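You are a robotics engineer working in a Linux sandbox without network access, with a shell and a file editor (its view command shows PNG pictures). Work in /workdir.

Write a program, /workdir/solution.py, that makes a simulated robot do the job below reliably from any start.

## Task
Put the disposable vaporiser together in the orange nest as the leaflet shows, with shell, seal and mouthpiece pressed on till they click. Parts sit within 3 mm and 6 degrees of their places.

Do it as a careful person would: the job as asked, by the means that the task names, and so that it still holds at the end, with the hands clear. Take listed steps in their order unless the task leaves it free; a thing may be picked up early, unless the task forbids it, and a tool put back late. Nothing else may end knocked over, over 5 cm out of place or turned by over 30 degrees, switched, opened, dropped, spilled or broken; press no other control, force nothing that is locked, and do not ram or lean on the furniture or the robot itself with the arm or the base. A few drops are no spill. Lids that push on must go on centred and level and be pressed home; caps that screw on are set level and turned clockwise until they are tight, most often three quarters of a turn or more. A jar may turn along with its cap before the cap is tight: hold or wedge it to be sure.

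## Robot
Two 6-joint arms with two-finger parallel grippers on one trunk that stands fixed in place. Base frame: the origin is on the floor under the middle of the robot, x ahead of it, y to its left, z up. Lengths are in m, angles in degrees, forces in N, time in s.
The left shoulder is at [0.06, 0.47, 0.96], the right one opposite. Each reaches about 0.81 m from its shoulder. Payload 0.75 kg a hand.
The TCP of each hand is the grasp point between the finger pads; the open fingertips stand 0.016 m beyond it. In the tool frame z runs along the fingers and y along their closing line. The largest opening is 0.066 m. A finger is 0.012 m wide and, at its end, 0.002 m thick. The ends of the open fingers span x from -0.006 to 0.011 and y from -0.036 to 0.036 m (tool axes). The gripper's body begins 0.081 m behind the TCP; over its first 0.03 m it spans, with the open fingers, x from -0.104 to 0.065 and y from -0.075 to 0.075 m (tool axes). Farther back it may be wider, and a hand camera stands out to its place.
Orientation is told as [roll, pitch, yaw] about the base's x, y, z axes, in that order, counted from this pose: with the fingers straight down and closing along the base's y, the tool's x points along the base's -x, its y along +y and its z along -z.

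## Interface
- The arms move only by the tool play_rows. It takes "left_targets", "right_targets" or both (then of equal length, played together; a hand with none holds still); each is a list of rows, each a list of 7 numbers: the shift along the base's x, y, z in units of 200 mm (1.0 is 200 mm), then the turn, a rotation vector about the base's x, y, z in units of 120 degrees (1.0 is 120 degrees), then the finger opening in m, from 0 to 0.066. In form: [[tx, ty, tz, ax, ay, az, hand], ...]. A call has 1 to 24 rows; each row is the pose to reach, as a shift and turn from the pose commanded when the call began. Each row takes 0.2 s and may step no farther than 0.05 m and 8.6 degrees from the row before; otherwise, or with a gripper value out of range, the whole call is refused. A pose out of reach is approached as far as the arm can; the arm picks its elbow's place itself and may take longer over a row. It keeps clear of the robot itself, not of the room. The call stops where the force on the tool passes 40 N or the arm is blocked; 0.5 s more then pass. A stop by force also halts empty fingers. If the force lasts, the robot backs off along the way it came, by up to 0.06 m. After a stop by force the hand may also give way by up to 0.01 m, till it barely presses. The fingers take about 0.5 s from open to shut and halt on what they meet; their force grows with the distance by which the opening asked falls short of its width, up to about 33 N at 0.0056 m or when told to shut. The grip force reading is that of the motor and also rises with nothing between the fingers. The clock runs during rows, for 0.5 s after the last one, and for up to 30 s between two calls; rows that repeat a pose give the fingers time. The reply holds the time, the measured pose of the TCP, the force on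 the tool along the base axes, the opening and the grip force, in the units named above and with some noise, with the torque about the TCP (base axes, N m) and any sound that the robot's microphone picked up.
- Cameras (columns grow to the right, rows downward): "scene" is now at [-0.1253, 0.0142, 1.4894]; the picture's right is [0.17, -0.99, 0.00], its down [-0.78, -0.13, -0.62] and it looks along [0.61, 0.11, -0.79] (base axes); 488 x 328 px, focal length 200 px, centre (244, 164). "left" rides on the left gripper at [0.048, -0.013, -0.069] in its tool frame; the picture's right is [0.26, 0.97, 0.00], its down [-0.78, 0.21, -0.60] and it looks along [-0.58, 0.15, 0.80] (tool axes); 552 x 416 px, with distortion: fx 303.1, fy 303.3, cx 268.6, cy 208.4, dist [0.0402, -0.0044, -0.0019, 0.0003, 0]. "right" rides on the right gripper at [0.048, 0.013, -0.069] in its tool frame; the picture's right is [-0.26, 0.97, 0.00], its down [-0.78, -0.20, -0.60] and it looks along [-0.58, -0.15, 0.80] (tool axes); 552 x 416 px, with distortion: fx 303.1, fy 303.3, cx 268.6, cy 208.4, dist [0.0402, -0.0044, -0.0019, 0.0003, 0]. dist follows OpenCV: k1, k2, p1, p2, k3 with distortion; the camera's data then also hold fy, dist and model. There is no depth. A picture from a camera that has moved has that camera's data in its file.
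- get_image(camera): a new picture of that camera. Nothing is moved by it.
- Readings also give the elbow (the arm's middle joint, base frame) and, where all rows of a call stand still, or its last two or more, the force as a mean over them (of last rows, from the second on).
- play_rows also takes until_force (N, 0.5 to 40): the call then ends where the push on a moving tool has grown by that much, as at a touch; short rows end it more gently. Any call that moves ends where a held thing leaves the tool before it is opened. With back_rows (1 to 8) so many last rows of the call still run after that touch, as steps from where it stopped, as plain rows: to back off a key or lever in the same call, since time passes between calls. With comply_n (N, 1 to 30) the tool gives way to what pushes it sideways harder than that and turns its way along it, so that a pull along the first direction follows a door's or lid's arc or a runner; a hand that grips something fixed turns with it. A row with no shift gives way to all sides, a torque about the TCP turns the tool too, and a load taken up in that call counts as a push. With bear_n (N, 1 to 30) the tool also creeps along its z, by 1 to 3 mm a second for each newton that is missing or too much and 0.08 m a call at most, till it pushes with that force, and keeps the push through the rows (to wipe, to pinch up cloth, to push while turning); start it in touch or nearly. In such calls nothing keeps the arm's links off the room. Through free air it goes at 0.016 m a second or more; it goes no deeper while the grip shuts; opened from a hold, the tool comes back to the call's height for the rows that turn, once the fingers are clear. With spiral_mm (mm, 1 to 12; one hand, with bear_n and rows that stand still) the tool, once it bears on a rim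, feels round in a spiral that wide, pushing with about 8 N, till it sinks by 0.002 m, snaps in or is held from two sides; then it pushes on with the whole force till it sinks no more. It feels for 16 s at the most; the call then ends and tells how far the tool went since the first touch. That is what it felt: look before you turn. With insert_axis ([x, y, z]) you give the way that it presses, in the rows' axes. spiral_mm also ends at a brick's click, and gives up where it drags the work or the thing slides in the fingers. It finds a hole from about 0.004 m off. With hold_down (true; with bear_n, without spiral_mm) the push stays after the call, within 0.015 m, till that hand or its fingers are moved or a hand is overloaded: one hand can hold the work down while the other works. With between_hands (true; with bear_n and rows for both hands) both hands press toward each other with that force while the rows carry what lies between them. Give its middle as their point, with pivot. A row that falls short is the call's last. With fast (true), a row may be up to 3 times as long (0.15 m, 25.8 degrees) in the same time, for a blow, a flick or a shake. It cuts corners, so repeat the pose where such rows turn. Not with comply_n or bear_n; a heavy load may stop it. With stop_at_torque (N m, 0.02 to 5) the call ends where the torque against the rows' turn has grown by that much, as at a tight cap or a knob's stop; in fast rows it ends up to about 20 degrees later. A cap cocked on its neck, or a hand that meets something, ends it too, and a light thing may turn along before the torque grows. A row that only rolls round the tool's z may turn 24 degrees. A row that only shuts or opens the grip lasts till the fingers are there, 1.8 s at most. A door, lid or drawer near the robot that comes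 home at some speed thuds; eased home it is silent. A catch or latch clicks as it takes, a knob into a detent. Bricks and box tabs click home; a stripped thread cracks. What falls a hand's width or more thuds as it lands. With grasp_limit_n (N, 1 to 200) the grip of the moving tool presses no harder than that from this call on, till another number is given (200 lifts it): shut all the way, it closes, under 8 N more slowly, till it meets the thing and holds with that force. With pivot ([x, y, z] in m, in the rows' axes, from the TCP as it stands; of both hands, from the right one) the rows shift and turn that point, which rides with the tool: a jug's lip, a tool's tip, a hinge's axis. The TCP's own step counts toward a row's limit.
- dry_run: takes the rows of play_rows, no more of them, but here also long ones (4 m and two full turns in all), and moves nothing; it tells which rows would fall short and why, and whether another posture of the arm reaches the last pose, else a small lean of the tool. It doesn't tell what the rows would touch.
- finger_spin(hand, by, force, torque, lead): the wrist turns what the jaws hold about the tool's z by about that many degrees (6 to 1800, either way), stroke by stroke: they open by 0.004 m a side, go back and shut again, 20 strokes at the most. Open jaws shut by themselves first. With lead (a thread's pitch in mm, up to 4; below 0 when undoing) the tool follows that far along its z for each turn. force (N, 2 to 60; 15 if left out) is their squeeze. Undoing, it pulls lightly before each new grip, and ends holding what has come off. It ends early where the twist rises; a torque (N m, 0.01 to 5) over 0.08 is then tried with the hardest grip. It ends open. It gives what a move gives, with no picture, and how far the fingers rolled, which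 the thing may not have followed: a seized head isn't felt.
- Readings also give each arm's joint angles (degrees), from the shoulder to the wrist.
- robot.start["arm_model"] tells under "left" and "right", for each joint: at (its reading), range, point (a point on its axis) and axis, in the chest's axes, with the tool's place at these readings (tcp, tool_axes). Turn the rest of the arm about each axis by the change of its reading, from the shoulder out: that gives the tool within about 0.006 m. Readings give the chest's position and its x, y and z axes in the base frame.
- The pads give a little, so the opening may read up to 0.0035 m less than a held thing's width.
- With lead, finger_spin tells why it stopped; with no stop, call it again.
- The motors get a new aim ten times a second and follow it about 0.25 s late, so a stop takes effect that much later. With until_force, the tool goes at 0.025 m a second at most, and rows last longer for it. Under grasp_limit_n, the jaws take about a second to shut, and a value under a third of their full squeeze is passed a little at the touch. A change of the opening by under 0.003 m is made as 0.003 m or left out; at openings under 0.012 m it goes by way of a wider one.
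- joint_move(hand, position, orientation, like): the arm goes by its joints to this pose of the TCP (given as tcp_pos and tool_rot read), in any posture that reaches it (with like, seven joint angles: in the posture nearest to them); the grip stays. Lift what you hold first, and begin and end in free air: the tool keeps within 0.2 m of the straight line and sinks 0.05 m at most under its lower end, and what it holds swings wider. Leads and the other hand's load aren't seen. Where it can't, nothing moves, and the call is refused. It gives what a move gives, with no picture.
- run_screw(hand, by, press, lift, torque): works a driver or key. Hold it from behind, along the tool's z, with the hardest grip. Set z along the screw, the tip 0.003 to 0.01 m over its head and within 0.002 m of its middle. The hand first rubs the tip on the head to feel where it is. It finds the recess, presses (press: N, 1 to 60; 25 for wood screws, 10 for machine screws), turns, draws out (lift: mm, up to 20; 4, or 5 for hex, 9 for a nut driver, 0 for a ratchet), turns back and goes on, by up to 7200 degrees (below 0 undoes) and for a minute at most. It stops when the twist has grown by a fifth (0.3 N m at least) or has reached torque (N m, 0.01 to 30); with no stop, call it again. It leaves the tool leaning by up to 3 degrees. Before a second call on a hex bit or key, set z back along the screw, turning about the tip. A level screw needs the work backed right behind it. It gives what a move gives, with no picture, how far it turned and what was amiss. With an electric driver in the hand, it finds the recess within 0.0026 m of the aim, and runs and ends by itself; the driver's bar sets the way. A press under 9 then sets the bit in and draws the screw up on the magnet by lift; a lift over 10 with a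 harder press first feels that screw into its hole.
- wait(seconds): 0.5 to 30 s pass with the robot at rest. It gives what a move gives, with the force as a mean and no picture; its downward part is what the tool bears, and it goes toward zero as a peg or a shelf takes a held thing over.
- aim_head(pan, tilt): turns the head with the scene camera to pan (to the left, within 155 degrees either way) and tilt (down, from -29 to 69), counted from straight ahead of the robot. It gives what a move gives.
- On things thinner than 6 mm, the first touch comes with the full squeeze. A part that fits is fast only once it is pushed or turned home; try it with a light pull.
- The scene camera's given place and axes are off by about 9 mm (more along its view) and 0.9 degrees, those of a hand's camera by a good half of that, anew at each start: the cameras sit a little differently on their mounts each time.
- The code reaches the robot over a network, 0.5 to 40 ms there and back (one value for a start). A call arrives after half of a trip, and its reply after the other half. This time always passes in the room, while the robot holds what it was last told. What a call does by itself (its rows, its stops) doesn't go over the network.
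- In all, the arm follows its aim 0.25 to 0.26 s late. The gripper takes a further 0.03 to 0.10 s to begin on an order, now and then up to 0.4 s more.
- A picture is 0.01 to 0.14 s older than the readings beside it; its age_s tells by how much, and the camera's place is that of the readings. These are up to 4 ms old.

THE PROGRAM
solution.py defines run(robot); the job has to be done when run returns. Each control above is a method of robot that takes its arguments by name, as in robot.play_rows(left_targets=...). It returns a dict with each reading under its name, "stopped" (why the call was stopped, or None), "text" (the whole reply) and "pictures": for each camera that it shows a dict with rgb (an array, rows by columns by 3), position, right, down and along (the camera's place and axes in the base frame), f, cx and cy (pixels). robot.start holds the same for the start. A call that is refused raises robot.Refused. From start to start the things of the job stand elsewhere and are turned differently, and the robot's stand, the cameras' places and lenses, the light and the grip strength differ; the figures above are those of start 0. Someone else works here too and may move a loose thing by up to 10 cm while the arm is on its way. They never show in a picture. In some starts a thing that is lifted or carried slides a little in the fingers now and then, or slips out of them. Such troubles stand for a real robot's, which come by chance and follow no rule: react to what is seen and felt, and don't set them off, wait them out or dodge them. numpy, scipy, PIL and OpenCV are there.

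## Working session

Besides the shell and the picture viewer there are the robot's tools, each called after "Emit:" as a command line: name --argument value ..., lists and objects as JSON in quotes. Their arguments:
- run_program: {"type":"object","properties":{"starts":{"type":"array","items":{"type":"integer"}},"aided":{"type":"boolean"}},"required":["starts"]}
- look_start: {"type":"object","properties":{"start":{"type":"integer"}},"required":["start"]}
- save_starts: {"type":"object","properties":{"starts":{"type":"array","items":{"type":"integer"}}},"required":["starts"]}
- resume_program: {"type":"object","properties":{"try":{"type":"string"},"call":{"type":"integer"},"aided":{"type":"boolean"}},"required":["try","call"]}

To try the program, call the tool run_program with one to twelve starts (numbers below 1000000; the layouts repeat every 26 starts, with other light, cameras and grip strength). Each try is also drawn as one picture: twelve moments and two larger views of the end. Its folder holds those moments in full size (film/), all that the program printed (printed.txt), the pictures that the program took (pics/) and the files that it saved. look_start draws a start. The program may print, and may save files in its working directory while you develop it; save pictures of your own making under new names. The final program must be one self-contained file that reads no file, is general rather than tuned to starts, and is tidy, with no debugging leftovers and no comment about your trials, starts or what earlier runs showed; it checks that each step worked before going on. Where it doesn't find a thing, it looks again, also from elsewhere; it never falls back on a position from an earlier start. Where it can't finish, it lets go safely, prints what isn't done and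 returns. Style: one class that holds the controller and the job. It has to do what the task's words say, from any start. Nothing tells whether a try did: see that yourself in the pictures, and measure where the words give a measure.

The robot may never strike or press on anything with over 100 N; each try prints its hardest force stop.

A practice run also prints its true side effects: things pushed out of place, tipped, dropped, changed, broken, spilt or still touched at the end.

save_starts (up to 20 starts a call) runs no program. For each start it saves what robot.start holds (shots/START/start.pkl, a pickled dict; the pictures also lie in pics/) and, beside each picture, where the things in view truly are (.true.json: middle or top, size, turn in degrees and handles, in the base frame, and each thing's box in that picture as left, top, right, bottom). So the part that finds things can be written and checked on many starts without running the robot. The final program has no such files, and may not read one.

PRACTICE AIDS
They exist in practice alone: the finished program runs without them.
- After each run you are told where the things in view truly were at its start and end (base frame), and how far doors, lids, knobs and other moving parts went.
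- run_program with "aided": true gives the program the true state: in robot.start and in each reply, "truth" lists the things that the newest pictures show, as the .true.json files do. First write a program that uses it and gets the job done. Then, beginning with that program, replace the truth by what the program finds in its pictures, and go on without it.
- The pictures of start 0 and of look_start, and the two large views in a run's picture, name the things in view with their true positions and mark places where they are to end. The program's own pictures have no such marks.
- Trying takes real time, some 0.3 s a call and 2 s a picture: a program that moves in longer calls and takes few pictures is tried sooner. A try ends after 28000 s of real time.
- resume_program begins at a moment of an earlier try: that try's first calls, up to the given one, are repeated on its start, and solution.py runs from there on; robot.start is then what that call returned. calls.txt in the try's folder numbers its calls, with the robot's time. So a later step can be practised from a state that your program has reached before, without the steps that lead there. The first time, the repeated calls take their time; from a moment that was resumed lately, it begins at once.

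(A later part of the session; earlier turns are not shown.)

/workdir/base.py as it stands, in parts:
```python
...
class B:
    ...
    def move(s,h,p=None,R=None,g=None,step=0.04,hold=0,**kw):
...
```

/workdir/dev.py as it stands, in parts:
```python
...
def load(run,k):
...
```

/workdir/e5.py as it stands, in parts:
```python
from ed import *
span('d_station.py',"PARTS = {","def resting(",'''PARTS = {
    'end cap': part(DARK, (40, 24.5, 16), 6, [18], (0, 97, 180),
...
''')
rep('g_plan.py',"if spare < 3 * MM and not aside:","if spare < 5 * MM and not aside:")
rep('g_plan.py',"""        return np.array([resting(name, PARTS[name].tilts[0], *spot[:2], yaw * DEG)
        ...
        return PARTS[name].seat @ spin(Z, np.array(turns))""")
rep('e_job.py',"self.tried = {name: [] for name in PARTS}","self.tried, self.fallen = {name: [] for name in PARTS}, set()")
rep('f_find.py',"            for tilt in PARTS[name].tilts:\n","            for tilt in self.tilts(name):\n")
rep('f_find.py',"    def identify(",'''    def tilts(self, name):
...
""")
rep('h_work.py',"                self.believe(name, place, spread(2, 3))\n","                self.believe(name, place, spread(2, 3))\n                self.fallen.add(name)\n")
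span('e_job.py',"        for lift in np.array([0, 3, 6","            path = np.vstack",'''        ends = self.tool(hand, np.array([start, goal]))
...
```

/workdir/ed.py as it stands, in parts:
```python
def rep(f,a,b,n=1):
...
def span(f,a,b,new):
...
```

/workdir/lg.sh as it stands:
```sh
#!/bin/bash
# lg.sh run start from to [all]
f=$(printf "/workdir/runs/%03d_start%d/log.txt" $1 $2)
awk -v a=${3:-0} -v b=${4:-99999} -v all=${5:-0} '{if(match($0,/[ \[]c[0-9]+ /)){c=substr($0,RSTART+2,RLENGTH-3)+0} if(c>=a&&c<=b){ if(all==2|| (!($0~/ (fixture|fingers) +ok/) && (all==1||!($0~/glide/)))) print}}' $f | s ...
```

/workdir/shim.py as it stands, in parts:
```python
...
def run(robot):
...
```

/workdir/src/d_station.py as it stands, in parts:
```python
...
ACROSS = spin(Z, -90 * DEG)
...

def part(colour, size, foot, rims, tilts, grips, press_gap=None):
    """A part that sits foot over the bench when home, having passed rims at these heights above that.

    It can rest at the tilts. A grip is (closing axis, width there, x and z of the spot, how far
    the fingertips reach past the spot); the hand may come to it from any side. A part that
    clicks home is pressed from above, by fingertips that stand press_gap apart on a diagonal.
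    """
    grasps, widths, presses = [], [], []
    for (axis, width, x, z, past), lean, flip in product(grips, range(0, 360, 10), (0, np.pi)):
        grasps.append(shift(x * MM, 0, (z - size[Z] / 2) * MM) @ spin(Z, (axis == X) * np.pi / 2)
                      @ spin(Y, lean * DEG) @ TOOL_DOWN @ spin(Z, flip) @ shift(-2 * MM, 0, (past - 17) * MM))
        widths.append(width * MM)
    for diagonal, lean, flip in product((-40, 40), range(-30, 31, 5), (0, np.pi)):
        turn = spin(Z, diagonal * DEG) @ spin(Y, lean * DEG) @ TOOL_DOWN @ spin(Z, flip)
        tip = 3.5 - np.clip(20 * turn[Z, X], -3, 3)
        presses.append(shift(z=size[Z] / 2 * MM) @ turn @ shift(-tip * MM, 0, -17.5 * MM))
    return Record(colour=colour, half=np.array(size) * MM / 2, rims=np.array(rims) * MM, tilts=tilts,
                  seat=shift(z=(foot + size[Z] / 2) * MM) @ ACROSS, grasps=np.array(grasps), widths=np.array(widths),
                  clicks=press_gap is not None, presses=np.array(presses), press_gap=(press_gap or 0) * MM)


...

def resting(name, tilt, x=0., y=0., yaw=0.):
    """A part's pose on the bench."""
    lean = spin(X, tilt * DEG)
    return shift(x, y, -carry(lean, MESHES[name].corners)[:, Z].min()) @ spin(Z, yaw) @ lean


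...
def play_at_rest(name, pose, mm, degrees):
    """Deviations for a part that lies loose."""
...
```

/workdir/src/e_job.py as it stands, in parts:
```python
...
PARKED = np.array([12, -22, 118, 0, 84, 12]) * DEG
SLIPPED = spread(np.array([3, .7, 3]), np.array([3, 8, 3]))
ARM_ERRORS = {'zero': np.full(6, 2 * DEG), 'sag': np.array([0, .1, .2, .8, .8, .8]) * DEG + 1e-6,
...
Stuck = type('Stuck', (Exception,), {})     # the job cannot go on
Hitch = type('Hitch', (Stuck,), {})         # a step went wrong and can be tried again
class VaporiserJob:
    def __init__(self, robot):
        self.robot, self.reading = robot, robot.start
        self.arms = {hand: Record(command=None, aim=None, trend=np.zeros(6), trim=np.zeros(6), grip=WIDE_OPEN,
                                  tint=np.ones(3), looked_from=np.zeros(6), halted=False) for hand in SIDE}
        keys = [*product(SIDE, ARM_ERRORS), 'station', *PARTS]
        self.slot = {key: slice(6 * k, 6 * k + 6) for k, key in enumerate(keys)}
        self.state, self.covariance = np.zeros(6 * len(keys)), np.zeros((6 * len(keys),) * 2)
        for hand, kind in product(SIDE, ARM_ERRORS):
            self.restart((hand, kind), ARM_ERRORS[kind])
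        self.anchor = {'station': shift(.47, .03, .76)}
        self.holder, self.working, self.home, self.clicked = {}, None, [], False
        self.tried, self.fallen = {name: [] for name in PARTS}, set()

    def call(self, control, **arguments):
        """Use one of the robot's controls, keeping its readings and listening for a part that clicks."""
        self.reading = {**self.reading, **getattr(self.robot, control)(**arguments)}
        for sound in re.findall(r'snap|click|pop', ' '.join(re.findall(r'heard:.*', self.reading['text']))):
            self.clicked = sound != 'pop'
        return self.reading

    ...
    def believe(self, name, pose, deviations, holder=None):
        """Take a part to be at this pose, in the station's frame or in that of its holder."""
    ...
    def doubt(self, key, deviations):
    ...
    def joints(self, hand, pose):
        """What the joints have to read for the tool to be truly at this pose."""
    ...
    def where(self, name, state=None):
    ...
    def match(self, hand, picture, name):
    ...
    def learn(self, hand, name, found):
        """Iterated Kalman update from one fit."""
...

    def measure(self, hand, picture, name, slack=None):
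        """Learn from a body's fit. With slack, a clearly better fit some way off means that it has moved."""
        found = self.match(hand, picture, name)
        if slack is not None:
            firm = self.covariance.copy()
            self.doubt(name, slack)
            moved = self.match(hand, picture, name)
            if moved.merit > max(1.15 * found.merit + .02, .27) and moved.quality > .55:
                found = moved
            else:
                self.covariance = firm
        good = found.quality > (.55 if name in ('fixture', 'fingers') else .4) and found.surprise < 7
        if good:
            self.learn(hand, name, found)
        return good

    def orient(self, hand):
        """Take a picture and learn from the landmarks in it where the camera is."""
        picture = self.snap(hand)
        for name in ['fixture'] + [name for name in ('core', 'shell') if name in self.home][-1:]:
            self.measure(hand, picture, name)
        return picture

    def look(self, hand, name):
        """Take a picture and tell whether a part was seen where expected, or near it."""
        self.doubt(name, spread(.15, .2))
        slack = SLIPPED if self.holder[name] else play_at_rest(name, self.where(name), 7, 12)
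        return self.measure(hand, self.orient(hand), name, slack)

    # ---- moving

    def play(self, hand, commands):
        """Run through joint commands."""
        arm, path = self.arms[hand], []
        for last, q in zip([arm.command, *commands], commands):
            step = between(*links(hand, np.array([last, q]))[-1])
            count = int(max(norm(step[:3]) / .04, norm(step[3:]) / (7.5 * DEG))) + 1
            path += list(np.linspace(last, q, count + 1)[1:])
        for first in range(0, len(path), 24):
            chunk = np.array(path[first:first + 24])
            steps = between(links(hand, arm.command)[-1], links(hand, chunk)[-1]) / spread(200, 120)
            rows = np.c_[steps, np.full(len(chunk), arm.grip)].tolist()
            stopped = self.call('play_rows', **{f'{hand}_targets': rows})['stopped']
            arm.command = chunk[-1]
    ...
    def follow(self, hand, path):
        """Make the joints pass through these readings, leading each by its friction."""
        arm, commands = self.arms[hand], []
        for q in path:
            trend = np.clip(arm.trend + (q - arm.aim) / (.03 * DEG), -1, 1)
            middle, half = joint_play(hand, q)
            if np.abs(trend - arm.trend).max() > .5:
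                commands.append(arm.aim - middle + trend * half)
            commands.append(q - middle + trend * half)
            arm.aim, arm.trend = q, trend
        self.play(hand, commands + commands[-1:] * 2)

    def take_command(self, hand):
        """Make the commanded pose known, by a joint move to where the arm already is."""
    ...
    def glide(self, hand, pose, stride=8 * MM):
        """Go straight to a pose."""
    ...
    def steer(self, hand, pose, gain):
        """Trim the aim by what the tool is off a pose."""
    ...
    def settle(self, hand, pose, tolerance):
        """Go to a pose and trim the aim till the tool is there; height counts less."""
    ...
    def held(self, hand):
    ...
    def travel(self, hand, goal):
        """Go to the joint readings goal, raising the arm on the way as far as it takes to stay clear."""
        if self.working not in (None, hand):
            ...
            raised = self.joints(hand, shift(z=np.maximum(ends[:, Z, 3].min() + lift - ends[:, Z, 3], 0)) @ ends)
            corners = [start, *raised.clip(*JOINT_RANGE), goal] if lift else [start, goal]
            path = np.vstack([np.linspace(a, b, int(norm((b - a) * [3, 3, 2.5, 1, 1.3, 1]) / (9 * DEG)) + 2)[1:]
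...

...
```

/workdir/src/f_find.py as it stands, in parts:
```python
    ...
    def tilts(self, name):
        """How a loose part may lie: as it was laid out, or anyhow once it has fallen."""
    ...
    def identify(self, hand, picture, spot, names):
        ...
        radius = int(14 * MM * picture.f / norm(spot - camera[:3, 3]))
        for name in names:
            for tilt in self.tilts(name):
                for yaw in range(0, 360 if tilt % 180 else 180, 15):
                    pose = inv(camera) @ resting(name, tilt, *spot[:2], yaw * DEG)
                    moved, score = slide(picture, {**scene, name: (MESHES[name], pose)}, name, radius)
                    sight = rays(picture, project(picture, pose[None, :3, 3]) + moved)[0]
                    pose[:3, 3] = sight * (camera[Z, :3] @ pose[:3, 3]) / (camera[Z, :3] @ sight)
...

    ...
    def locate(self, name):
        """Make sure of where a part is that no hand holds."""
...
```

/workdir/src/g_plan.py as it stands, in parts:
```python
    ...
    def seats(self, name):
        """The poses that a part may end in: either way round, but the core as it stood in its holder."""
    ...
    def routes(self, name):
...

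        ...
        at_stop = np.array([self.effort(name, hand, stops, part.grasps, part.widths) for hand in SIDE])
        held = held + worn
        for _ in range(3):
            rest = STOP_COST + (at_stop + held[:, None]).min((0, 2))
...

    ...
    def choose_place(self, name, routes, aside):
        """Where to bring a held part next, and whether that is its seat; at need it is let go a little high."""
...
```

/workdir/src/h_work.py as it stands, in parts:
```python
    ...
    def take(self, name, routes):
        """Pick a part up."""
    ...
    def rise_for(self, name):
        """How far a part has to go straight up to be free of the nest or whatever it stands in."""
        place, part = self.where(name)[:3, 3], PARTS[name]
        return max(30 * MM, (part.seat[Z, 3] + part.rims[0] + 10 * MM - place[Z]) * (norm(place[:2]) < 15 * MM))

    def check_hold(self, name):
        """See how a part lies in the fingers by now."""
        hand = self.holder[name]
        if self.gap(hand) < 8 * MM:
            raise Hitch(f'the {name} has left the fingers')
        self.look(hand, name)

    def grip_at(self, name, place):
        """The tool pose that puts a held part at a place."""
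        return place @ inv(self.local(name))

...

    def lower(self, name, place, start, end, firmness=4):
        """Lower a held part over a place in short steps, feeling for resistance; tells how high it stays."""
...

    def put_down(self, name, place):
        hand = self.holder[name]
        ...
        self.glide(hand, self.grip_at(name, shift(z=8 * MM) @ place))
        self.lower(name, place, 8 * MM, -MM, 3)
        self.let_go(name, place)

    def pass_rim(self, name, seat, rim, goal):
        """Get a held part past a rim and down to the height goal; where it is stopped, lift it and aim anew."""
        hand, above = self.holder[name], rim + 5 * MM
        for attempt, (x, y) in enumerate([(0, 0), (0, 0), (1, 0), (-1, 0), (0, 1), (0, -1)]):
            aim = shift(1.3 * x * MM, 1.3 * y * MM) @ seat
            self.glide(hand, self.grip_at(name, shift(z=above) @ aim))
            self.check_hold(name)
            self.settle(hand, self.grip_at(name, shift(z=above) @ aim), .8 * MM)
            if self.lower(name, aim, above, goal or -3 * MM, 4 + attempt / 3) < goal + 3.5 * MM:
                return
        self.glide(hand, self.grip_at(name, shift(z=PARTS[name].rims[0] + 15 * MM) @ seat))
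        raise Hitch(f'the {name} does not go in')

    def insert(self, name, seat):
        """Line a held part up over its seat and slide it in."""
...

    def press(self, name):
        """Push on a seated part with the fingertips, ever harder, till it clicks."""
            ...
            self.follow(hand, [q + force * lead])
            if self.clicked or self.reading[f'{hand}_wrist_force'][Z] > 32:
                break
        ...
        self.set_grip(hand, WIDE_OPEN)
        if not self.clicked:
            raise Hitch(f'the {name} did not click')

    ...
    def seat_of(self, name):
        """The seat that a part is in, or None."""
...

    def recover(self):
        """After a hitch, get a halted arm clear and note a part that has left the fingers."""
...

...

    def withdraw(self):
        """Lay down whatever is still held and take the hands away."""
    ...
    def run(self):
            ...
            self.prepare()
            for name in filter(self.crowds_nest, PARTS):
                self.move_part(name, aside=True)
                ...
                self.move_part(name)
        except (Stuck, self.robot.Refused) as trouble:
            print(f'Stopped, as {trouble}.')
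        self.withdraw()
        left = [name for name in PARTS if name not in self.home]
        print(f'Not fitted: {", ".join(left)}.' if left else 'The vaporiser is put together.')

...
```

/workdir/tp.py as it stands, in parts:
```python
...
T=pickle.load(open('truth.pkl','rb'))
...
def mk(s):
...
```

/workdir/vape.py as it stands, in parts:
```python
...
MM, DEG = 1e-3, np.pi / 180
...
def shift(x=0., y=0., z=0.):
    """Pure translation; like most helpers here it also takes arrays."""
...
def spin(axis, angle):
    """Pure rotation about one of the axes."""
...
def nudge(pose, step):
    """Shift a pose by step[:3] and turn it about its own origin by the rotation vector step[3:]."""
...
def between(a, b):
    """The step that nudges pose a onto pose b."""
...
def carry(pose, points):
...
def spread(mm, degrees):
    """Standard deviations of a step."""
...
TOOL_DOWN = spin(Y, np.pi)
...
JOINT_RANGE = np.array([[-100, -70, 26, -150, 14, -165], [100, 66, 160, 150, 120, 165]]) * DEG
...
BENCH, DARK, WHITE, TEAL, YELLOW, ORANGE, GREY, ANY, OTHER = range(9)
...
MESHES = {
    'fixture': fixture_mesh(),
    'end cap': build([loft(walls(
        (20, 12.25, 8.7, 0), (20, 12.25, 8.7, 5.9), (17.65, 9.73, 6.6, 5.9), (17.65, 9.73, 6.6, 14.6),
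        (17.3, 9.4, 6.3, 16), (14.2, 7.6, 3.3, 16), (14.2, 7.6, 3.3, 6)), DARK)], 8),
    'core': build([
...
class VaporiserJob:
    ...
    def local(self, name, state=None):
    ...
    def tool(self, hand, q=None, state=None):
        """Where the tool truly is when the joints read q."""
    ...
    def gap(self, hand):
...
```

```bash
cd /workdir; python - <<'E'
import pickle
R=pickle.load(open('/workdir/sl.pkl','rb'))
for r in sorted(R,key=lambda r:r[10]-r[15]):
    n0,q0,m0,s0,e0,n1,q1,m1,s1,e1=r[6:]
    acc=bool(m1>max(1.15*m0+.02,.27) and q1>.55)
    if acc or e0-e1>1: print('%d:%d:%d %-4s %s%s n%d q%.2f m%.2f s%.1f e%.1f | n%d q%.2f m%.2f s%.1f e%.1f %s'%(*r[:3],r[3][:4],'H'*r[4],'N'*int(r[5]),*r[6:],'ACC'*acc))
E
```

```text
26:7:79 mout H n83 q0.44 m0.32 s0.8 e1.7 | n90 q0.60 m0.39 s2.9 e8.7 ACC
22:21:68 seal H n130 q0.85 m0.43 s1.0 e1.5 | n125 q0.84 m0.51 s1.9 e6.5 ACC
26:6:39 end  N n87 q0.69 m0.40 s1.8 e0.7 | n88 q0.62 m0.50 s1.5 e5.1 ACC
26:22:105 mout N n92 q0.79 m0.31 s1.5 e0.7 | n53 q0.86 m0.43 s1.5 e4.8 ACC
22:25:76 shel HN n299 q0.19 m0.12 s1.8 e13.6 | n409 q0.73 m0.51 s3.1 e17.3 ACC
26:16:33 end  N n85 q0.72 m0.40 s2.3 e0.8 | n80 q0.57 m0.48 s1.3 e4.4 ACC
26:11:39 end  N n81 q0.83 m0.36 s3.1 e1.9 | n78 q0.76 m0.44 s1.6 e5.3 ACC
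23:19:84 mout H n100 q0.65 m0.31 s2.6 e3.1 | n100 q0.57 m0.40 s1.6 e6.4 ACC
24:7:34 end  H n85 q0.76 m0.35 s2.3 e1.0 | n81 q0.73 m0.43 s2.6 e3.8 ACC
26:13:75 mout N n104 q0.80 m0.36 s1.2 e0.6 | n108 q0.89 m0.46 s0.8 e3.0 ACC
23:22:29 end  H n76 q0.87 m0.36 s2.1 e0.7 | n75 q0.68 m0.46 s1.6 e2.7 ACC
26:22:32 end  H n76 q0.79 m0.36 s2.1 e1.1 | n73 q0.66 m0.45 s1.7 e2.2 ACC
22:10:55 end  HN n84 q0.57 m0.27 s1.7 e2.5 | n78 q0.55 m0.36 s1.8 e3.1 ACC
22:25:166 shel HN n410 q0.62 m0.46 s1.1 e27.6 | n395 q0.72 m0.57 s0.7 e28.1 ACC
26:11:40 end  N n60 q0.77 m0.47 s8.2 e2.0 | n66 q0.91 m0.56 s1.6 e2.6 ACC
22:25:139 shel HN n432 q0.60 m0.44 s1.1 e27.4 | n420 q0.70 m0.54 s0.7 e27.9 ACC
22:21:92 mout  n139 q0.64 m0.33 s1.7 e1.0 | n147 q0.60 m0.42 s5.3 e1.5 ACC
22:25:135 shel HN n453 q0.56 m0.41 s1.2 e27.7 | n440 q0.64 m0.50 s0.8 e28.1 ACC
22:25:143 shel HN n465 q0.54 m0.40 s1.4 e27.8 | n447 q0.64 m0.51 s0.9 e28.1 ACC
26:11:96 mout HN n95 q0.69 m0.36 s1.2 e1.1 | n90 q0.83 m0.44 s0.9 e1.3 ACC
26:13:69 mout  n143 q0.56 m0.30 s1.0 e1.3 | n148 q0.59 m0.37 s5.1 e1.5 ACC
23:10:36 end  H n82 q0.73 m0.28 s7.9 e3.0 | n85 q0.80 m0.37 s1.2 e3.0 ACC
26:16:34 end  N n64 q0.75 m0.54 s6.8 e2.8 | n79 q0.96 m0.65 s1.6 e2.7 ACC
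26:15:94 mout HN n92 q0.73 m0.39 s9.4 e1.4 | n90 q0.90 m0.52 s1.0 e1.2 ACC
26:6:40 end  N n57 q0.74 m0.44 s7.4 e2.7 | n70 q0.93 m0.61 s1.6 e2.5 ACC
26:11:90 mout H n176 q0.88 m0.54 s1.8 e2.0 | n279 q0.96 m0.68 s0.7 e1.5 ACC
23:19:85 mout HN n101 q0.32 m0.25 s4.7 e2.0 | n93 q0.82 m0.42 s1.1 e1.3 ACC
26:15:77 seal HN n126 q0.79 m0.39 s6.1 e1.6 | n124 q0.88 m0.44 s1.0 e0.6 
24:24:87 shel HN n309 q0.60 m0.42 s0.5 e1.8 | n317 q0.63 m0.46 s0.7 e0.8 
26:17:50 shel H n323 q0.76 m0.58 s3.0 e2.1 | n274 q0.72 m0.47 s0.4 e1.0 
24:24:78 shel HN n306 q0.61 m0.43 s0.3 e2.5 | n315 q0.66 m0.46 s0.9 e1.4 
24:24:36 end  HN n77 q0.64 m0.42 s2.6 e2.6 | n76 q0.70 m0.47 s1.2 e1.4 
22:25:100 shel HN n410 q0.64 m0.47 s1.1 e26.5 | n397 q0.66 m0.49 s0.4 e25.2 
24:24:86 shel HN n311 q0.60 m0.42 s0.4 e2.6 | n312 q0.66 m0.46 s0.8 e1.3 
24:24:85 shel HN n312 q0.62 m0.43 s0.4 e2.5 | n314 q0.65 m0.45 s0.8 e1.2 
24:24:77 shel HN n311 q0.60 m0.42 s0.5 e2.5 | n314 q0.67 m0.46 s1.0 e1.2 
24:24:75 shel HN n312 q0.63 m0.43 s0.6 e2.1 | n315 q0.66 m0.47 s1.0 e0.7 
22:7:51 shel HN n303 q0.72 m0.40 s4.4 e2.5 | n294 q0.84 m0.56 s0.9 e1.1 ACC
26:15:78 seal HN n114 q0.80 m0.39 s2.0 e2.0 | n113 q0.96 m0.44 s0.6 e0.5 
26:22:106 mout N n75 q0.42 m0.28 s5.7 e4.2 | n85 q0.89 m0.47 s1.7 e2.7 ACC
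23:10:70 seal H n151 q0.51 m0.32 s10.1 e3.2 | n147 q0.84 m0.41 s1.6 e1.8 ACC
23:10:42 end  HN n75 q0.69 m0.35 s3.9 e2.3 | n77 q0.78 m0.43 s0.9 e0.8 ACC
22:0:45 shel H n178 q0.80 m0.60 s6.6 e2.7 | n181 q0.98 m0.80 s0.8 e1.2 ACC
24:24:37 end  HN n70 q0.46 m0.36 s1.5 e2.9 | n75 q0.51 m0.41 s1.2 e1.4 
23:24:40 end  HN n79 q0.56 m0.38 s0.9 e2.8 | n68 q0.62 m0.45 s1.3 e1.3 
26:13:76 mout N n95 q0.85 m0.50 s2.6 e2.8 | n55 q0.97 m0.47 s1.2 e1.2 
23:24:39 end  HN n83 q0.64 m0.40 s1.2 e3.0 | n77 q0.68 m0.46 s1.2 e1.3 
22:25:74 shel HN n353 q0.46 m0.32 s3.7 e8.5 | n389 q0.69 m0.58 s3.0 e6.4 ACC
24:24:56 core HN n123 q0.63 m0.41 s5.4 e3.8 | n95 q0.89 m0.62 s2.9 e1.6 ACC
22:25:95 shel HN n448 q0.51 m0.40 s1.7 e26.2 | n435 q0.54 m0.41 s0.9 e23.7 
26:7:45 shel HN n326 q0.66 m0.50 s1.7 e5.1 | n330 q0.70 m0.52 s1.2 e2.5 
26:18:31 end  HN n84 q0.58 m0.27 s5.5 e3.9 | n76 q0.70 m0.44 s1.5 e1.0 ACC
22:25:88 shel HN n394 q0.63 m0.47 s0.6 e26.1 | n433 q0.62 m0.45 s1.1 e22.7 
22:0:29 end  HN n83 q0.25 m0.18 s1.0 e4.4 | n84 q0.69 m0.38 s1.4 e0.8 ACC
26:5:46 shel H n237 q0.27 m0.18 s4.1 e4.3 | n244 q0.84 m0.64 s1.2 e0.6 ACC
22:25:73 shel H n407 q0.59 m0.48 s6.6 e5.4 | n448 q0.83 m0.61 s1.8 e1.5 ACC
24:24:69 shel HN n302 q0.46 m0.33 s7.5 e6.5 | n305 q0.58 m0.41 s1.7 e2.4 ACC
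22:25:80 shel HN n302 q0.38 m0.24 s2.2 e24.2 | n489 q0.62 m0.43 s1.6 e19.7 ACC
23:7:36 core H n222 q0.54 m0.36 s4.3 e5.4 | n219 q0.73 m0.55 s4.7 e0.9 ACC
22:25:81 shel HN n332 q0.37 m0.24 s2.3 e24.4 | n490 q0.61 m0.43 s1.7 e19.8 ACC
22:9:82 mout HN n91 q0.54 m0.22 s4.6 e5.7 | n84 q0.82 m0.42 s2.3 e1.0 ACC
23:10:29 mout H n106 q0.58 m0.31 s1.1 e6.1 | n106 q1.00 m0.58 s4.6 e1.3 ACC
26:5:52 shel HN n281 q0.43 m0.27 s2.8 e6.1 | n282 q0.82 m0.62 s1.7 e1.1 ACC
26:7:47 shel HN n327 q0.66 m0.48 s0.6 e5.5 | n283 q0.81 m0.64 s1.7 e0.4 ACC
24:24:90 shel HN n307 q0.29 m0.18 s5.7 e5.9 | n309 q0.62 m0.42 s2.0 e0.6 ACC
23:24:47 core HN n172 q0.37 m0.24 s1.8 e6.7 | n168 q0.86 m0.54 s4.6 e0.8 ACC
26:15:45 core HN n156 q0.31 m0.19 s1.8 e7.4 | n154 q0.92 m0.54 s5.0 e0.5 ACC
26:7:80 mout HN n95 q0.23 m0.27 s1.1 e8.2 | n79 q0.81 m0.47 s3.8 e0.6 ACC
22:25:82 shel HN n316 q0.34 m0.24 s1.9 e24.3 | n441 q0.71 m0.49 s2.7 e15.7 ACC
26:7:44 shel H n333 q0.34 m0.27 s2.8 e18.1 | n373 q0.70 m0.46 s3.8 e6.3 ACC
26:22:25 end   n110 q0.00 m0.01 s0.6 e67.5 | n93 q0.00 m0.00 s2.5 e53.9 
23:25:59 seal  n143 q0.00 m0.01 s0.1 e58.5 | n149 q0.07 m0.05 s3.1 e43.9 
22:25:25 end   n130 q0.00 m0.00 s0.2 e45.9 | n112 q0.05 m0.09 s3.9 e18.9 
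```

```bash
cd /workdir; export OMP_NUM_THREADS=1 OPENBLAS_NUM_THREADS=1; python - <<'E'
from dev import *
for r,s,k,n,m in [(26,7,44,'shell',5),(26,5,46,'shell',1),(26,5,52,'shell',1),(26,15,45,'core',1),(23,24,47,'core',1),(23,7,36,'core',1),(23,10,29,'mouthpiece',1),(24,24,69,'shell',2),(24,24,90,'shell',1),(22,25,73,'shell',1),(22,9,82,'mouthpiece',1),(22,0,29,'end cap',1),(24,24,56,'core',1),(22,0,45,'shell',1)]:
    try:
        a,h,_=load((r,s),k); b,_,_=load((r,s),k+m)
        if not b.holder[n]: print(r,s,k,'released'); continue
        g=a.tool(h)[2,:3]
        print(r,s,k,n,'step in tool',np.round(between(a.local(n),b.local(n))*U,1),'part at',np.round(a.local(n)[:3,3]*1e3),'up',np.round(g,1),'gap %.1f %.1f'%(a.gap(h)*1e3,b.gap(h)*1e3))
    except Exception as e: print(r,s,k,e)
E
./lg.sh 26 7 150 200 0 | grep -v " core " | cut -c1-170 | head -14; python z2.py shell 1.5 26:7:43 26:7:44 26:7:45
```

```text
26 7 44 shell step in tool [ 7.8  0.  12.4  0.5 23.  -0.4] part at [-16.   0.  22.] up [-0.5  0.  -0.9] gap 39.1 39.1
26 5 46 'shell'
26 5 52 shell step in tool [-3.3 -0.1  4.   0.7  0.5 -0.5] part at [-11.  -0.  28.] up [ 0.6  0.  -0.8] gap 39.2 39.2
26 15 45 core step in tool [ 0.   0.1  0.4 -0.3  0.1 14.9] part at [ 2.  0. 29.] up [ 0. -0. -1.] gap 30.0 30.0
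23 24 47 core step in tool [ 0.1  0.3  0.3 -0.8 -0.2 13.7] part at [ 2. -0. 27.] up [-0.  0. -1.] gap 29.9 29.9
23 7 36 core step in tool [ -2.    0.    0.4  -5.5  -0.  -14.5] part at [ 8.  0. 27.] up [-0.3 -0.  -0.9] gap 29.8 29.8
23 10 29 'mouthpiece'
24 24 69 shell step in tool [-2.   0.4  4.2 -1.4  4.1  0.4] part at [-17.   0.  22.] up [ 0.9 -0.  -0.5] gap 39.1 39.1
24 24 90 shell step in tool [-4.3 -0.4  3.7  0.3  1.2  0.6] part at [-19.   0.  26.] up [ 0.8 -0.  -0.6] gap 39.1 39.1
22 25 73 shell step in tool [-0.  0. -0. -0. -0. -0.] part at [-10.  -0.  30.] up [ 0.7 -0.  -0.7] gap 39.3 39.6
22 9 82 mouthpiece step in tool [ 2.5  0.5 -4.1 -2.4  7.3 -2.5] part at [ 7. -1.  9.] up [ 0.9  0.1 -0.5] gap 39.3 39.3
22 0 29 end cap step in tool [ 0.8  0.1  3.7 -0.3 -0.  -1.5] part at [ 5. -0. 17.] up [-0.2  0.  -1. ] gap 18.7 18.7
24 24 56 core step in tool [ 1.6  0.8  2.8 -6.8  2.2  3.5] part at [-10.  -1.  22.] up [ 0.8  0.  -0.6] gap 30.1 30.1
22 0 45 'shell'
 pic40 c150 r shell ok n283 q1.00 m0.91 s0.8 [0 0 -0.3 -0.3 -0.1 -0.1] ERR [-0.1 0.3 0.5] y-1 t-0
TAKE shell c150 t351 pic40 None at [-22.1 -153.7 12.5] tilt90
 grasp right lean30 w40 q[27 43 85 40 52 -100.]
 pic41 c154 r shell ok n317 q0.88 m0.76 s1.1 [-0.4 0.2 -0.2 -0.1 0.1 -0.2] || n317 q0.88 m0.76 s0.5 [-0.4 0.2 -0.2 -0.1 0.1 -0.2] ERR [0.2 0.3 0.6] y-0 t-0
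 pic42 c156 r shell ok n331 q0.95 m0.79 s1.2 [-0.1 0.3 -0.2 0 0 0.] || n331 q0.95 m0.79 s0.8 [-0.1 0.3 -0.2 0 0 0.] ERR [0.3 0.3 0.8] y-0 t-0
 pic43 c158 r shell ok n335 q0.98 m0.77 s0.8 [0 0.2 -0.1 0 -0.1 -0.] || n335 q0.98 m0.77 s0.5 [0 0.2 -0.1 0 -0.1 -0.] ERR [0.4 0.3 1.] y-0 t-0
 pic44 c162 r shell ok n333 q0.34 m0.27 s2.8 [0.2 0 0.1 2.8 -0.1 -0.6] || n373 q0.70 m0.46 s3.8 [-1.4 -9.1 4.9 14.7 -3.8 -2.8] ERR [-0.2 1.8 4.7] y-0 t7
INSERT shell c162 t378 pic44 right at [-22.2 -153.2 31.7] tilt74
 pic45 c165 r shell ok n326 q0.66 m0.50 s1.7 [-0.2 -0.4 0.2 0.7 -0.3 -0.1] || n330 q0.70 m0.52 s1.2 [-0.9 -2.3 1 3.5 -1.6 -0.8] ERR [-3.6 0.2 0.6] y-0 t-7
PASS_RIM shell c165 t388 pic45 right at [0.4 0.2 139.6] tilt1
 pic46 c167 r shell ok n321 q0.69 m0.48 s0.3 [0 0 0.1 0 0 -0.] || n331 q0.67 m0.47 s0.3 [-0.2 0.1 0.1 -0.2 -0.3 -0.1] ERR [-4 0 0.1] y0 t-7
 pic47 c176 r shell ok n327 q0.66 m0.48 s0.6 [-0.1 -0.1 0.1 0.1 -0.1 -0.] || n283 q0.81 m0.64 s1.7 [-0.3 -3.9 0.3 6.7 -0.7 -0.9] ERR [-0.3 0.2 -0.1] y0 t-0
PASS_RIM shell c198 t430 pic47 right at [-0.3 -0.3 65.2] tilt0
 pic48 c200 r shell ok n295 q0.93 m0.52 s1.5 [-0.1 -0.2 0.1 0.2 -0.2 -0.3] || n353 q0.71 m0.42 s2.7 [0.6 5.9 2.1 -9.4 2 1.3] ERR [-0.6 0 0.8] y0 t-0
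```

View /workdir/v/a.png

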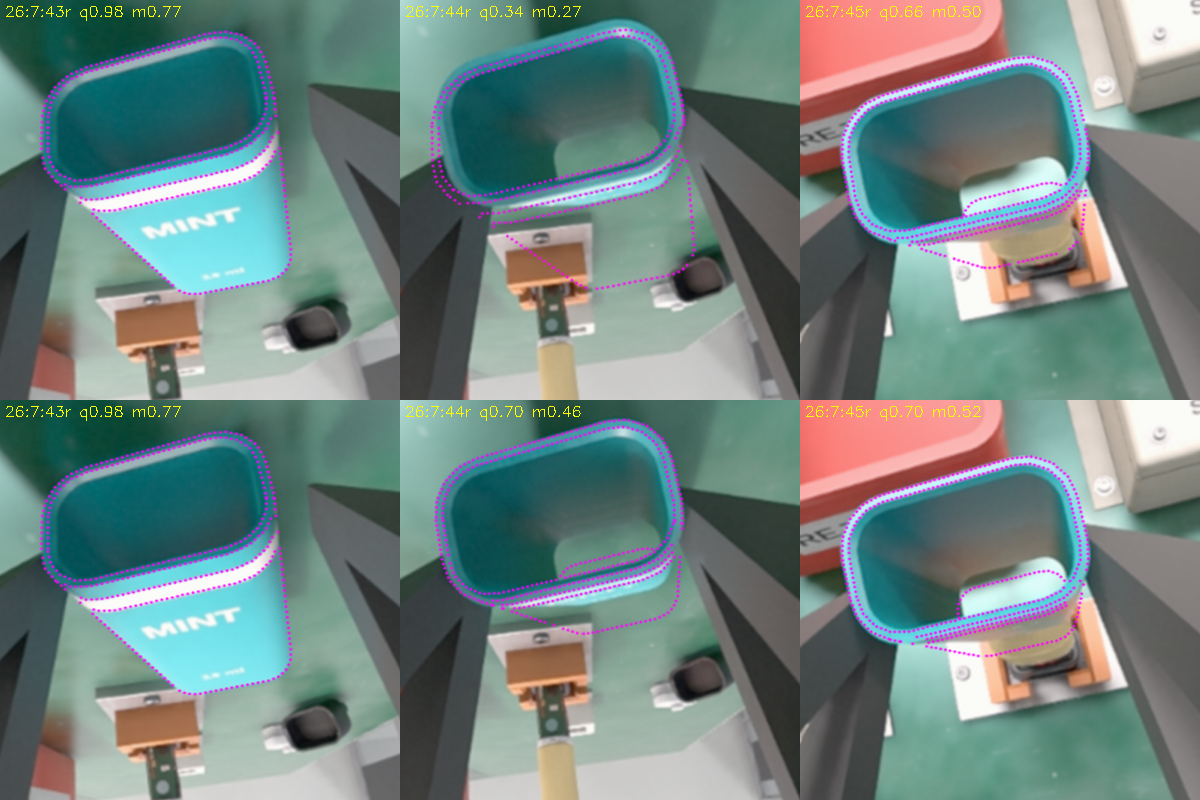

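```bash
cd /workdir; export OMP_NUM_THREADS=1 OPENBLAS_NUM_THREADS=1; cat > mv.py <<'E'
import pickle,glob,sys,re,numpy as np
N=['end cap','filled core','teal shell','top seal','mouthpiece']
for r in sys.argv[1].split(','):
  for d in sorted(glob.glob('/workdir/runs/%03d_*'%int(r))):
    last={}; touched=set()
    for f in sorted(glob.glob(d+'/dbg/*.pkl')):
        D=pickle.load(open(f,'rb')); T=D['truth']; m=D['mem']
        if 'filled core' in T and 'st' not in last: c=T['filled core']['centre']; last['st']=np.array([c[0]+.01,c[1]-.13,.76])
        for n,k in zip(N,['end cap','core','shell','seal','mouthpiece']):
            if m.get('tried',{}).get(k) or m['holder'].get(k) or k in m['home']: touched.add(n)
            if n in T:
                p=np.array(T[n]['centre'])
                if n in last and n not in touched and np.linalg.norm(p-last[n][0])>.004: print(d[-12:],f[-7:-4],n,np.round((last[n][0]-last['st'])*1e3),'->',np.round((p-last['st'])*1e3),'%.0f mm'%(np.linalg.norm(p-last[n][0])*1e3),'yaw %.0f -> %.0f'%(last[n][1],T[n]['yaw']),'t%.0f'%m['reading']['clock'])
                last[n]=(p,T[n]['yaw'])
print(T['end cap'])
E
python mv.py 22,23,24,26; cat tp.py
```

```text
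/022_start10 033 end cap [-193.   49.    8.] -> [-159.   -3.    8.] 62 mm yaw 117 -> 117 t246
/022_start10 034 end cap [-159.   -3.    8.] -> [-152.  -12.    8.] 11 mm yaw 117 -> 117 t261
/022_start25 024 end cap [-85. 129.   8.] -> [-85. 201.   8.] 72 mm yaw -20 -> -23 t180
/022_start25 025 end cap [-85. 201.   8.] -> [-86. 225.   8.] 24 mm yaw -23 -> -22 t194
/023_start24 028 end cap [ 46. 102.   8.] -> [ 48. 185.   8.] 83 mm yaw 88 -> 89 t251
/023_start25 058 top seal [-70.  69.  11.] -> [-68.  89.  11.] 20 mm yaw 100 -> 100 t568
/023_start25 059 top seal [-68.  89.  11.] -> [-62. 139.  11.] 50 mm yaw 100 -> 102 t593
s/023_start7 040 teal shell [ -22. -154.   12.] -> [   5. -203.   13.] 56 mm yaw 13 -> 12 t338
/024_start24 049 teal shell [-125.   33.   12.] -> [-122.   43.   12.] 10 mm yaw -145 -> -134 t418
s/024_start7 048 mouthpiece [-104.   50.   11.] -> [-39.   4.  12.] 80 mm yaw -130 -> -137 t408
/026_start13 007 top seal [-74.  51.  11.] -> [-82.  78.  11.] 28 mm yaw 113 -> 118 t64
/026_start13 008 top seal [-82.  78.  11.] -> [-100.  143.   11.] 67 mm yaw 118 -> 107 t71
/026_start15 007 teal shell [-92.  34.  12.] -> [-151.   25.   13.] 60 mm yaw -83 -> -83 t60
/026_start22 025 end cap [   3. -164.    8.] -> [ -65. -163.    8.] 68 mm yaw -119 -> -117 t222
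{'name': 'end cap', 'centre': [0.48, 0.03, 0.774], 'size': [0.04, 0.025, 0.016], 'yaw': 90.0, 'tilt': 0, 'foot_top_z': [0.766, 0.782]}
from dev import *
ON_BENCH=spread(1,1)
import sys
T=pickle.load(open('truth.pkl','rb'))
class R: start={}
def mk(s):
    j=VaporiserJob(R); t=T[s]; c=t['filled core']['centre']; j.anchor['station']=shift(c[0]+.01,c[1]-.13,.76)
    for n,m in NAMES.items():
        if m in t: j.believe(n,inv(j.anchor['station'])@shift(*t[m]['centre'])@spin(Z,t[m]['yaw']*DEG)@spin(X,t[m]['tilt']*DEG),ON_BENCH)
    return j
def lean(T): return np.degrees(np.arccos(-T[2,2].clip(-1,1)))
if __name__=='__main__':
  for s in (map(int,sys.argv[1:]) if sys.argv[1:] else range(26)):
    j=mk(s); out=[]; t0=time.time()
    for n in PARTS:
        o=n[-4:]+':'
        try:
            for it in range(4):
                r=j.routes(n); h,g,w=j.choose_grasp(n,r); P=j.where(n)
                o+=' %s%.0f(%.1f)'%(h[0].upper(),lean(P@g),j.effort(n,h,P[None],g[None],np.array([w]))[0,0])
                j.believe(n,inv(g),ON_BENCH,h); j.reading={h+'_finger_gap':w}
                P,home=j.choose_place(n,r,False); j.believe(n,P,ON_BENCH)
                o+='>%.0f(%.1f)'%(lean(P@g),j.effort(n,h,P[None],g[None],np.array([w]))[0,0])
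                if home: o+='w%.0f'%(w*1e3); break
        except Stuck as e: o+=' STUCK'; j.believe(n,PARTS[n].seat,ON_BENCH)
        j.home.append(n); out.append(o)
    print(s,' | '.join(out),'%.0fs'%(time.time()-t0),flush=True)
```

```bash
cd /workdir; export OMP_NUM_THREADS=1 OPENBLAS_NUM_THREADS=1; cp -r src src_026; python - <<'E'
from ed import *
# ---- parts
span('d_station.py','def part(','def resting(','''def part(colour, size, foot, rims, tilts, grips, clicks=0, press_gap=0):
    """A part that sits foot over the bench when home, having passed rims at these heights above that.

    It can rest at the tilts; it is laid out at the first. A grip is (closing axis, width there, x
    and z of the spot, how far the fingertips reach past the spot, its drawback); the hand may come
    to it from any side. Once the part is home, so many clicks have been heard in all. It is pressed
    from above, by fingertips that stand press_gap apart on a diagonal.
    """
    grasps, widths, drawbacks, presses = [], [], [], []
    for (axis, width, x, z, past, drawback), lean, flip in product(grips, range(0, 360, 10), (0, np.pi)):
        grasps.append(shift(x * MM, 0, (z - size[Z] / 2) * MM) @ spin(Z, (axis == X) * np.pi / 2)
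                      @ spin(Y, lean * DEG) @ TOOL_DOWN @ spin(Z, flip) @ shift(-2 * MM, 0, (past - 17) * MM))
        widths.append(width * MM)
        drawbacks.append(drawback)
    for diagonal, lean, flip in product((-40, 40), range(-30, 31, 5), (0, np.pi)):
        turn = spin(Z, diagonal * DEG) @ spin(Y, lean * DEG) @ TOOL_DOWN @ spin(Z, flip)
        tip = 3.5 - np.clip(20 * turn[Z, X], -3, 3)
        presses.append(shift(z=size[Z] / 2 * MM) @ turn @ shift(-tip * MM, 0, -17.5 * MM))
    return Record(colour=colour, half=np.array(size) * MM / 2, seat=shift(z=(foot + size[Z] / 2) * MM) @ ACROSS,
                  rims=np.array(rims) * MM, tilts=tilts, grasps=np.array(grasps), widths=np.array(widths),
                  drawbacks=np.array(drawbacks), clicks=clicks, presses=np.array(presses), press_gap=press_gap * MM)


PARTS = {
    'end cap': part(DARK, (40, 24.5, 16), foot=6, rims=[18], tilts=(0, 106, 180, 90),
                    grips=[*((Y, 19.5, x, 12, 1.5, 0) for x in (-3, 0, 3)),
                           (X, 35.3, 0, 12, 1.5, 0), (X, 40, 0, 3, 2, 0)]),
    'core': part(YELLOW, (32, 18.4, 80), foot=12, rims=[10], tilts=(87, 0),
                 grips=[(Y, 18.4, 0, 59, 10, 0), (X, 31.7, 0, 56, 4, 2)]),
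    'shell': part(TEAL, (40, 24.8, 78), foot=12.5, rims=[71, 10], tilts=(90, 0, 180), clicks=1, press_gap=29,
                  grips=[(X, 40, 0, 42, 7, 0), (X, 40, 0, 60, 5, 1), (X, 40, 0, 20, 6, 1), (Y, 24.8, 0, 66, 10, 1)]),
    'seal': part(WHITE, (35, 20, 21), foot=83.5, rims=[8], tilts=(0, 90, 180, 139), clicks=2,
                 grips=[(Y, 20, 0, 14, 3, 0), (X, 35, 0, 14, 3, 0), (X, 35, 0, 8, 3, 0)]),
    'mouthpiece': part(DARK, (40, 25, 36), foot=90.5, rims=[11], tilts=(113, 0, 90), clicks=3,
                       grips=[(X, 40, 0, 9, 5, 0), (X, 23, 0, 30, 2, 0), (Y, 25, 0, 11, 6, 0)]),
}


''')
# ---- job
rep('e_job.py',"self.holder, self.working, self.home, self.clicked = {}, None, [], False","self.holder, self.working, self.home, self.clicks = {}, None, [], 0")
rep('e_job.py',"            self.clicked = sound != 'pop'\n","            self.clicks = max(0, self.clicks + (-1 if sound == 'pop' else 1))\n")
rep('e_job.py',"listening for a part that clicks","counting the parts that click home")
span('e_job.py','    def measure(','    def orient(','''    def accept(self, hand, name, found):
        """Learn from a fit if it is a good one."""
        good = found.quality > (.55 if name in ('fixture', 'fingers') else .4) and found.surprise < 7
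        if good:
            self.learn(hand, name, found)
        return good

    def measure(self, hand, picture, name):
        return self.accept(hand, name, self.match(hand, picture, name))

''')
span('e_job.py','    def look(','    # ---- moving','''    def look(self, hand, name):
        """Take a picture and tell whether a part was seen; a clearly better fit some way off means it has moved."""
        def worth(fitted):
            return fitted.quality + .5 * np.log(fitted.merit + .02) - .05 * fitted.surprise

        self.doubt(name, spread(.15, .2))
        picture, holder, pose = self.orient(hand), self.holder[name], self.local(name)
        found = self.match(hand, picture, name)
        best = worth(found) + .28, found, (self.anchor[name], self.state.copy(), self.covariance.copy())
        swings = (0, -12, 12, -24, 24) if holder and (found.quality < .6 or found.surprise > 3.5) else (0,)
        for swing in swings:
            self.believe(name, PAD @ spin(Y, swing * DEG) @ inv(PAD) @ pose,
                         SLIPPED if holder else play_at_rest(name, pose, 7, 12), holder)
            moved = self.match(hand, picture, name)
            if worth(moved) - .003 * abs(swing) > best[0] and moved.quality > .55 and moved.merit > .27:
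                best = worth(moved), moved, (self.anchor[name], self.state.copy(), self.covariance.copy())
        _, found, (self.anchor[name], self.state, self.covariance) = best
        return self.accept(hand, name, found)

''')
rep('e_job.py',"SLIPPED = ","PAD = shift(2 * MM, 0, 12 * MM)             # what a slipping part swings about, in the tool's frame\nSLIPPED = ")
rep('e_job.py',"        for q in path:\n            trend","        for q in np.clip(path, *JOINT_RANGE):\n            trend")
rep('e_job.py',"corners = [start, *raised.clip(*JOINT_RANGE), goal]","corners = [start, *raised.clip(*JOINT_RANGE), goal]")
# ---- finding
rep('f_find.py',"""                    pose = inv(camera) @ resting(name, tilt, *spot[:2], yaw * DEG)
""","""                    patch = carry(resting(name, tilt, yaw=yaw * DEG), coloured)[:, :2].mean(0)
                    pose = inv(camera) @ resting(name, tilt, *spot[:2] - patch, yaw * DEG)
""")
rep('f_find.py',"""        for name in names:
            for tilt in self.tilts(name):
""","""        for name in names:
            mesh = MESHES[name]
            coloured = mesh.corners[np.unique(mesh.faces[mesh.colours == PARTS[name].colour])]
            coloured = np.array([coloured.min(0), coloured.max(0)])
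            for tilt in self.tilts(name):
""")
rep('f_find.py',"{**scene, name: (MESHES[name], pose)}, name, radius)","{**scene, name: (mesh, pose)}, name, radius)")
rep('g_plan.py',"held = held + worn\n","worn += part.drawbacks\n        held = held + worn\n")
# ---- handling
span('h_work.py','    def check_hold(','    def grip_at(','''    def check_hold(self, name):
        """See how a part lies in the fingers by now."""
        hand, before = self.holder[name], self.local(name)
        if self.gap(hand) < 8 * MM:
            raise Hitch(f'the {name} has left the fingers')
        self.look(hand, name)
        if norm(between(before, self.local(name)) / spread(7, 8)) > 1:
            raise Hitch(f'the {name} has slid in the fingers')

''')
span('h_work.py','    def lower(','    def put_down(','''    def held_up(self, hand, pose):
        """Whether something keeps the tool from coming down to a pose, going by its lag and the force."""
        return (self.tool(hand) - pose)[Z, 3] / MM + (self.reading[f'{hand}_wrist_force'][Z] - 2) / 3 > 4

    def circle(self, hand, pose, radius):
        """Feel round a pose, spiralling out and back in."""
        angle = np.linspace(0, 4 * np.pi, 21)[1:]
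        out = radius * np.sin(angle / 4)
        poses = shift(out * np.cos(angle), out * np.sin(angle)) @ nudge(pose, self.arms[hand].trim)
        self.follow(hand, self.joints(hand, poses))

    def lower(self, name, place, start, end, enough):
        """Lower a held part over a place in short steps till it meets something; tells if it got low enough.

        Where it is held up too early, it bears lightly on that rim and feels round for the way in.
        """
        def arrived():
            return (self.where(name) - place)[Z, 3] < enough or 0 < PARTS[name].clicks <= self.clicks

        hand = self.holder[name]
        for height in np.linspace(start, end, int((start - end) / (3 * MM)) + 2)[1:]:
            pose = self.grip_at(name, shift(z=height) @ place)
            self.glide(hand, pose)
            for radius in (2 * MM, 4 * MM):
                if self.held_up(hand, pose) and not arrived():
                    self.circle(hand, pose, radius)
            if self.held_up(hand, pose):
                break
            self.steer(hand, pose, np.array([.3, .3, 0, .3, .3, .3]))
        return arrived()

''')
rep('h_work.py',"self.lower(name, place, 8 * MM, -MM, 3)","self.lower(name, place, 8 * MM, -MM, np.inf)")
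span('h_work.py','    def pass_rim(','    def insert(','''    def pass_rim(self, name, seat, rim, goal):
        """Get a held part past a rim and down to the height goal; where it is stopped, lift it and aim anew."""
        hand, above = self.holder[name], rim + 5 * MM
        for _ in range(3):
            self.glide(hand, self.grip_at(name, shift(z=above) @ seat))
            self.check_hold(name)
            self.settle(hand, self.grip_at(name, shift(z=above) @ seat), .8 * MM)
            if self.lower(name, seat, above, goal or -3 * MM, goal + 3.5 * MM):
                return
            self.doubt(name, SLIPPED / 4)
        del self.home[-1:]
        raise Hitch(f'the {name} does not go in')

''')
rep('h_work.py',"if self.clicked or self.reading","if self.clicks >= part.clicks or self.reading")
rep('h_work.py',"        if not self.clicked:\n","        if self.clicks < part.clicks:\n")
span('h_work.py','    def recover(','    def withdraw(','''    def loose(self):
        return [name for name in PARTS if name not in self.home]

    def recover(self):
        """After a hitch, lift a halted or laden hand clear, and note a part that has left the fingers."""
        for hand, arm in self.arms.items():
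            name = self.held(hand)
            place = self.where(name) if name else None
            if arm.halted or name and at_nest(place):
                with suppress(Hitch):
                    self.glide(hand, shift(z=self.rise_for(name) if name else 30 * MM) @ self.tool(hand))
            if arm.halted:
                self.take_command(hand)
            if name and self.gap(hand) < 8 * MM:
                if at_nest(place):
                    place = min(self.seats(name), key=lambda seat: norm(between(seat, place)))
                self.believe(name, place, spread(2, 3))
                self.fallen.add(name)
                self.upset = name

    def survey(self):
        """Find a part that has fallen, and see again the others, which it may have hit."""
        fallen, self.upset = self.upset, None
        for name in [fallen] + [name for name in self.loose() if name != fallen]:
            self.locate(name)
        del self.home[-1:]

    def advance(self):
        """Look what has become of the part that is due, and make the next move."""
        self.home = [name for name in self.home if PARTS[name].clicks <= self.clicks]
        if self.upset:
            self.survey()
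        due, *later = self.loose()
        name = self.held('left') or self.held('right')
        if not name:
            self.locate(due)
            seat = self.seat_of(due)
            if seat is not None and self.clicks < PARTS[due].clicks:
                return self.press(due)
            if seat is not None:
                self.believe(due, seat, spread(.5, .4))
                return self.home.append(due)
            name = next((other for other in later if norm(self.where(other)[:2, 3]) < 60 * MM), due)
            if name != due:
                self.locate(name)
        routes = self.routes(name)
        if not self.holder[name]:
            self.take(name, routes)
        place, home = self.choose_place(name, routes, aside=name != due)
        return (self.insert if home else self.put_down)(name, place)

    def assemble(self):
        hitches = []
        for _ in range(60):
            try:
                self.advance()
            except Hitch as hitch:
                hitches.append(str(hitch))
                self.recover()
            if not self.loose():
                return
        raise Stuck(', '.join(dict.fromkeys(hitches)) or 'the parts would not stay in place')

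''')
span('h_work.py',"            for name in filter(self.crowds_nest","        except (Stuck, self.robot.Refused) as","            self.assemble()\n")
rep('h_work.py',"        left = [name for name in PARTS if name not in self.home]\n        print(f'Not fitted: {\", \".join(left)}.' if left else","        print(f'Not fitted: {\", \".join(self.loose())}.' if self.loose() else")
rep('h_work.py',"""        place, part = self.where(name)[:3, 3], PARTS[name]
        return max(30 * MM, (part.seat[Z, 3] + part.rims[0] + 10 * MM - place[Z]) * (norm(place[:2]) < 15 * MM))""","""        place, part = self.where(name), PARTS[name]
        return max(30 * MM, (part.seat[Z, 3] + part.rims[0] + 10 * MM - place[Z, 3]) * at_nest(place))""")
rep('d_station.py',"def resting(",'''def at_nest(pose):
    return norm(pose[:2, 3]) < 15 * MM


def resting(''')
rep('e_job.py',"self.tried, self.fallen = {name: [] for name in PARTS}, set()","self.tried, self.fallen, self.upset = {name: [] for name in PARTS}, set(), None")
E
./mk.sh; python - <<'E'
from tp import *
j=mk(8)
for n in PARTS:
    t=time.time(); r=j.routes(n); print(n,len(r.stops),len(PARTS[n].grasps),'%.1fs'%(time.time()-t))
E
```

```text
end cap 180 360 10.4s
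core 90 144 0.8s
shell 108 288 4.2s
seal 180 216 5.9s
mouthpiece 144 216 3.1s
```

```bash
cd /workdir; export OMP_NUM_THREADS=1 OPENBLAS_NUM_THREADS=1; python - <<'E' 2>&1 | cut -c1-150 | head -30
from tp import *
import cProfile,pstats
j=mk(8)
cProfile.run("j.routes('end cap')",'/tmp/p'); pstats.Stats('/tmp/p').sort_stats('cumtime').print_stats(14)
E
```

```text
Sun Dec 27 13:07:23 2026    /tmp/p

         142051 function calls in 9.876 seconds

   Ordered by: cumulative time
   List reduced from 134 to 14 due to restriction <14>

   ncalls  tottime  percall  cumtime  percall filename:lineno(function)
        1    0.000    0.000    9.876    9.876 {built-in method builtins.exec}
        1    0.000    0.000    9.876    9.876 <string>:1(<module>)
        1    0.004    0.004    9.876    9.876 /workdir/vape.py:1084(routes)
        8    0.460    0.057    9.841    1.230 /workdir/vape.py:1046(effort)
       24    4.682    0.195    5.359    0.223 /workdir/vape.py:583(clearance)
        8    0.085    0.011    3.426    0.428 /workdir/vape.py:664(joints)
       24    0.042    0.002    2.086    0.087 /workdir/vape.py:657(tool)
       72    0.791    0.011    1.675    0.023 /workdir/vape.py:80(links)
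       24    0.000    0.000    1.446    0.060 /workdir/vape.py:115(gravity_torques)
      868    0.611    0.001    1.030    0.001 /workdir/vape.py:36(spin)
       24    0.007    0.000    0.927    0.039 {built-in method builtins.sum}
       96    0.074    0.001    0.920    0.010 /workdir/vape.py:118(<genexpr>)
       72    0.448    0.006    0.841    0.012 /workdir/vape.py:106(joint_torques)
      729    0.597    0.001    0.600    0.001 /workdir/vape.py:59(carry)
```

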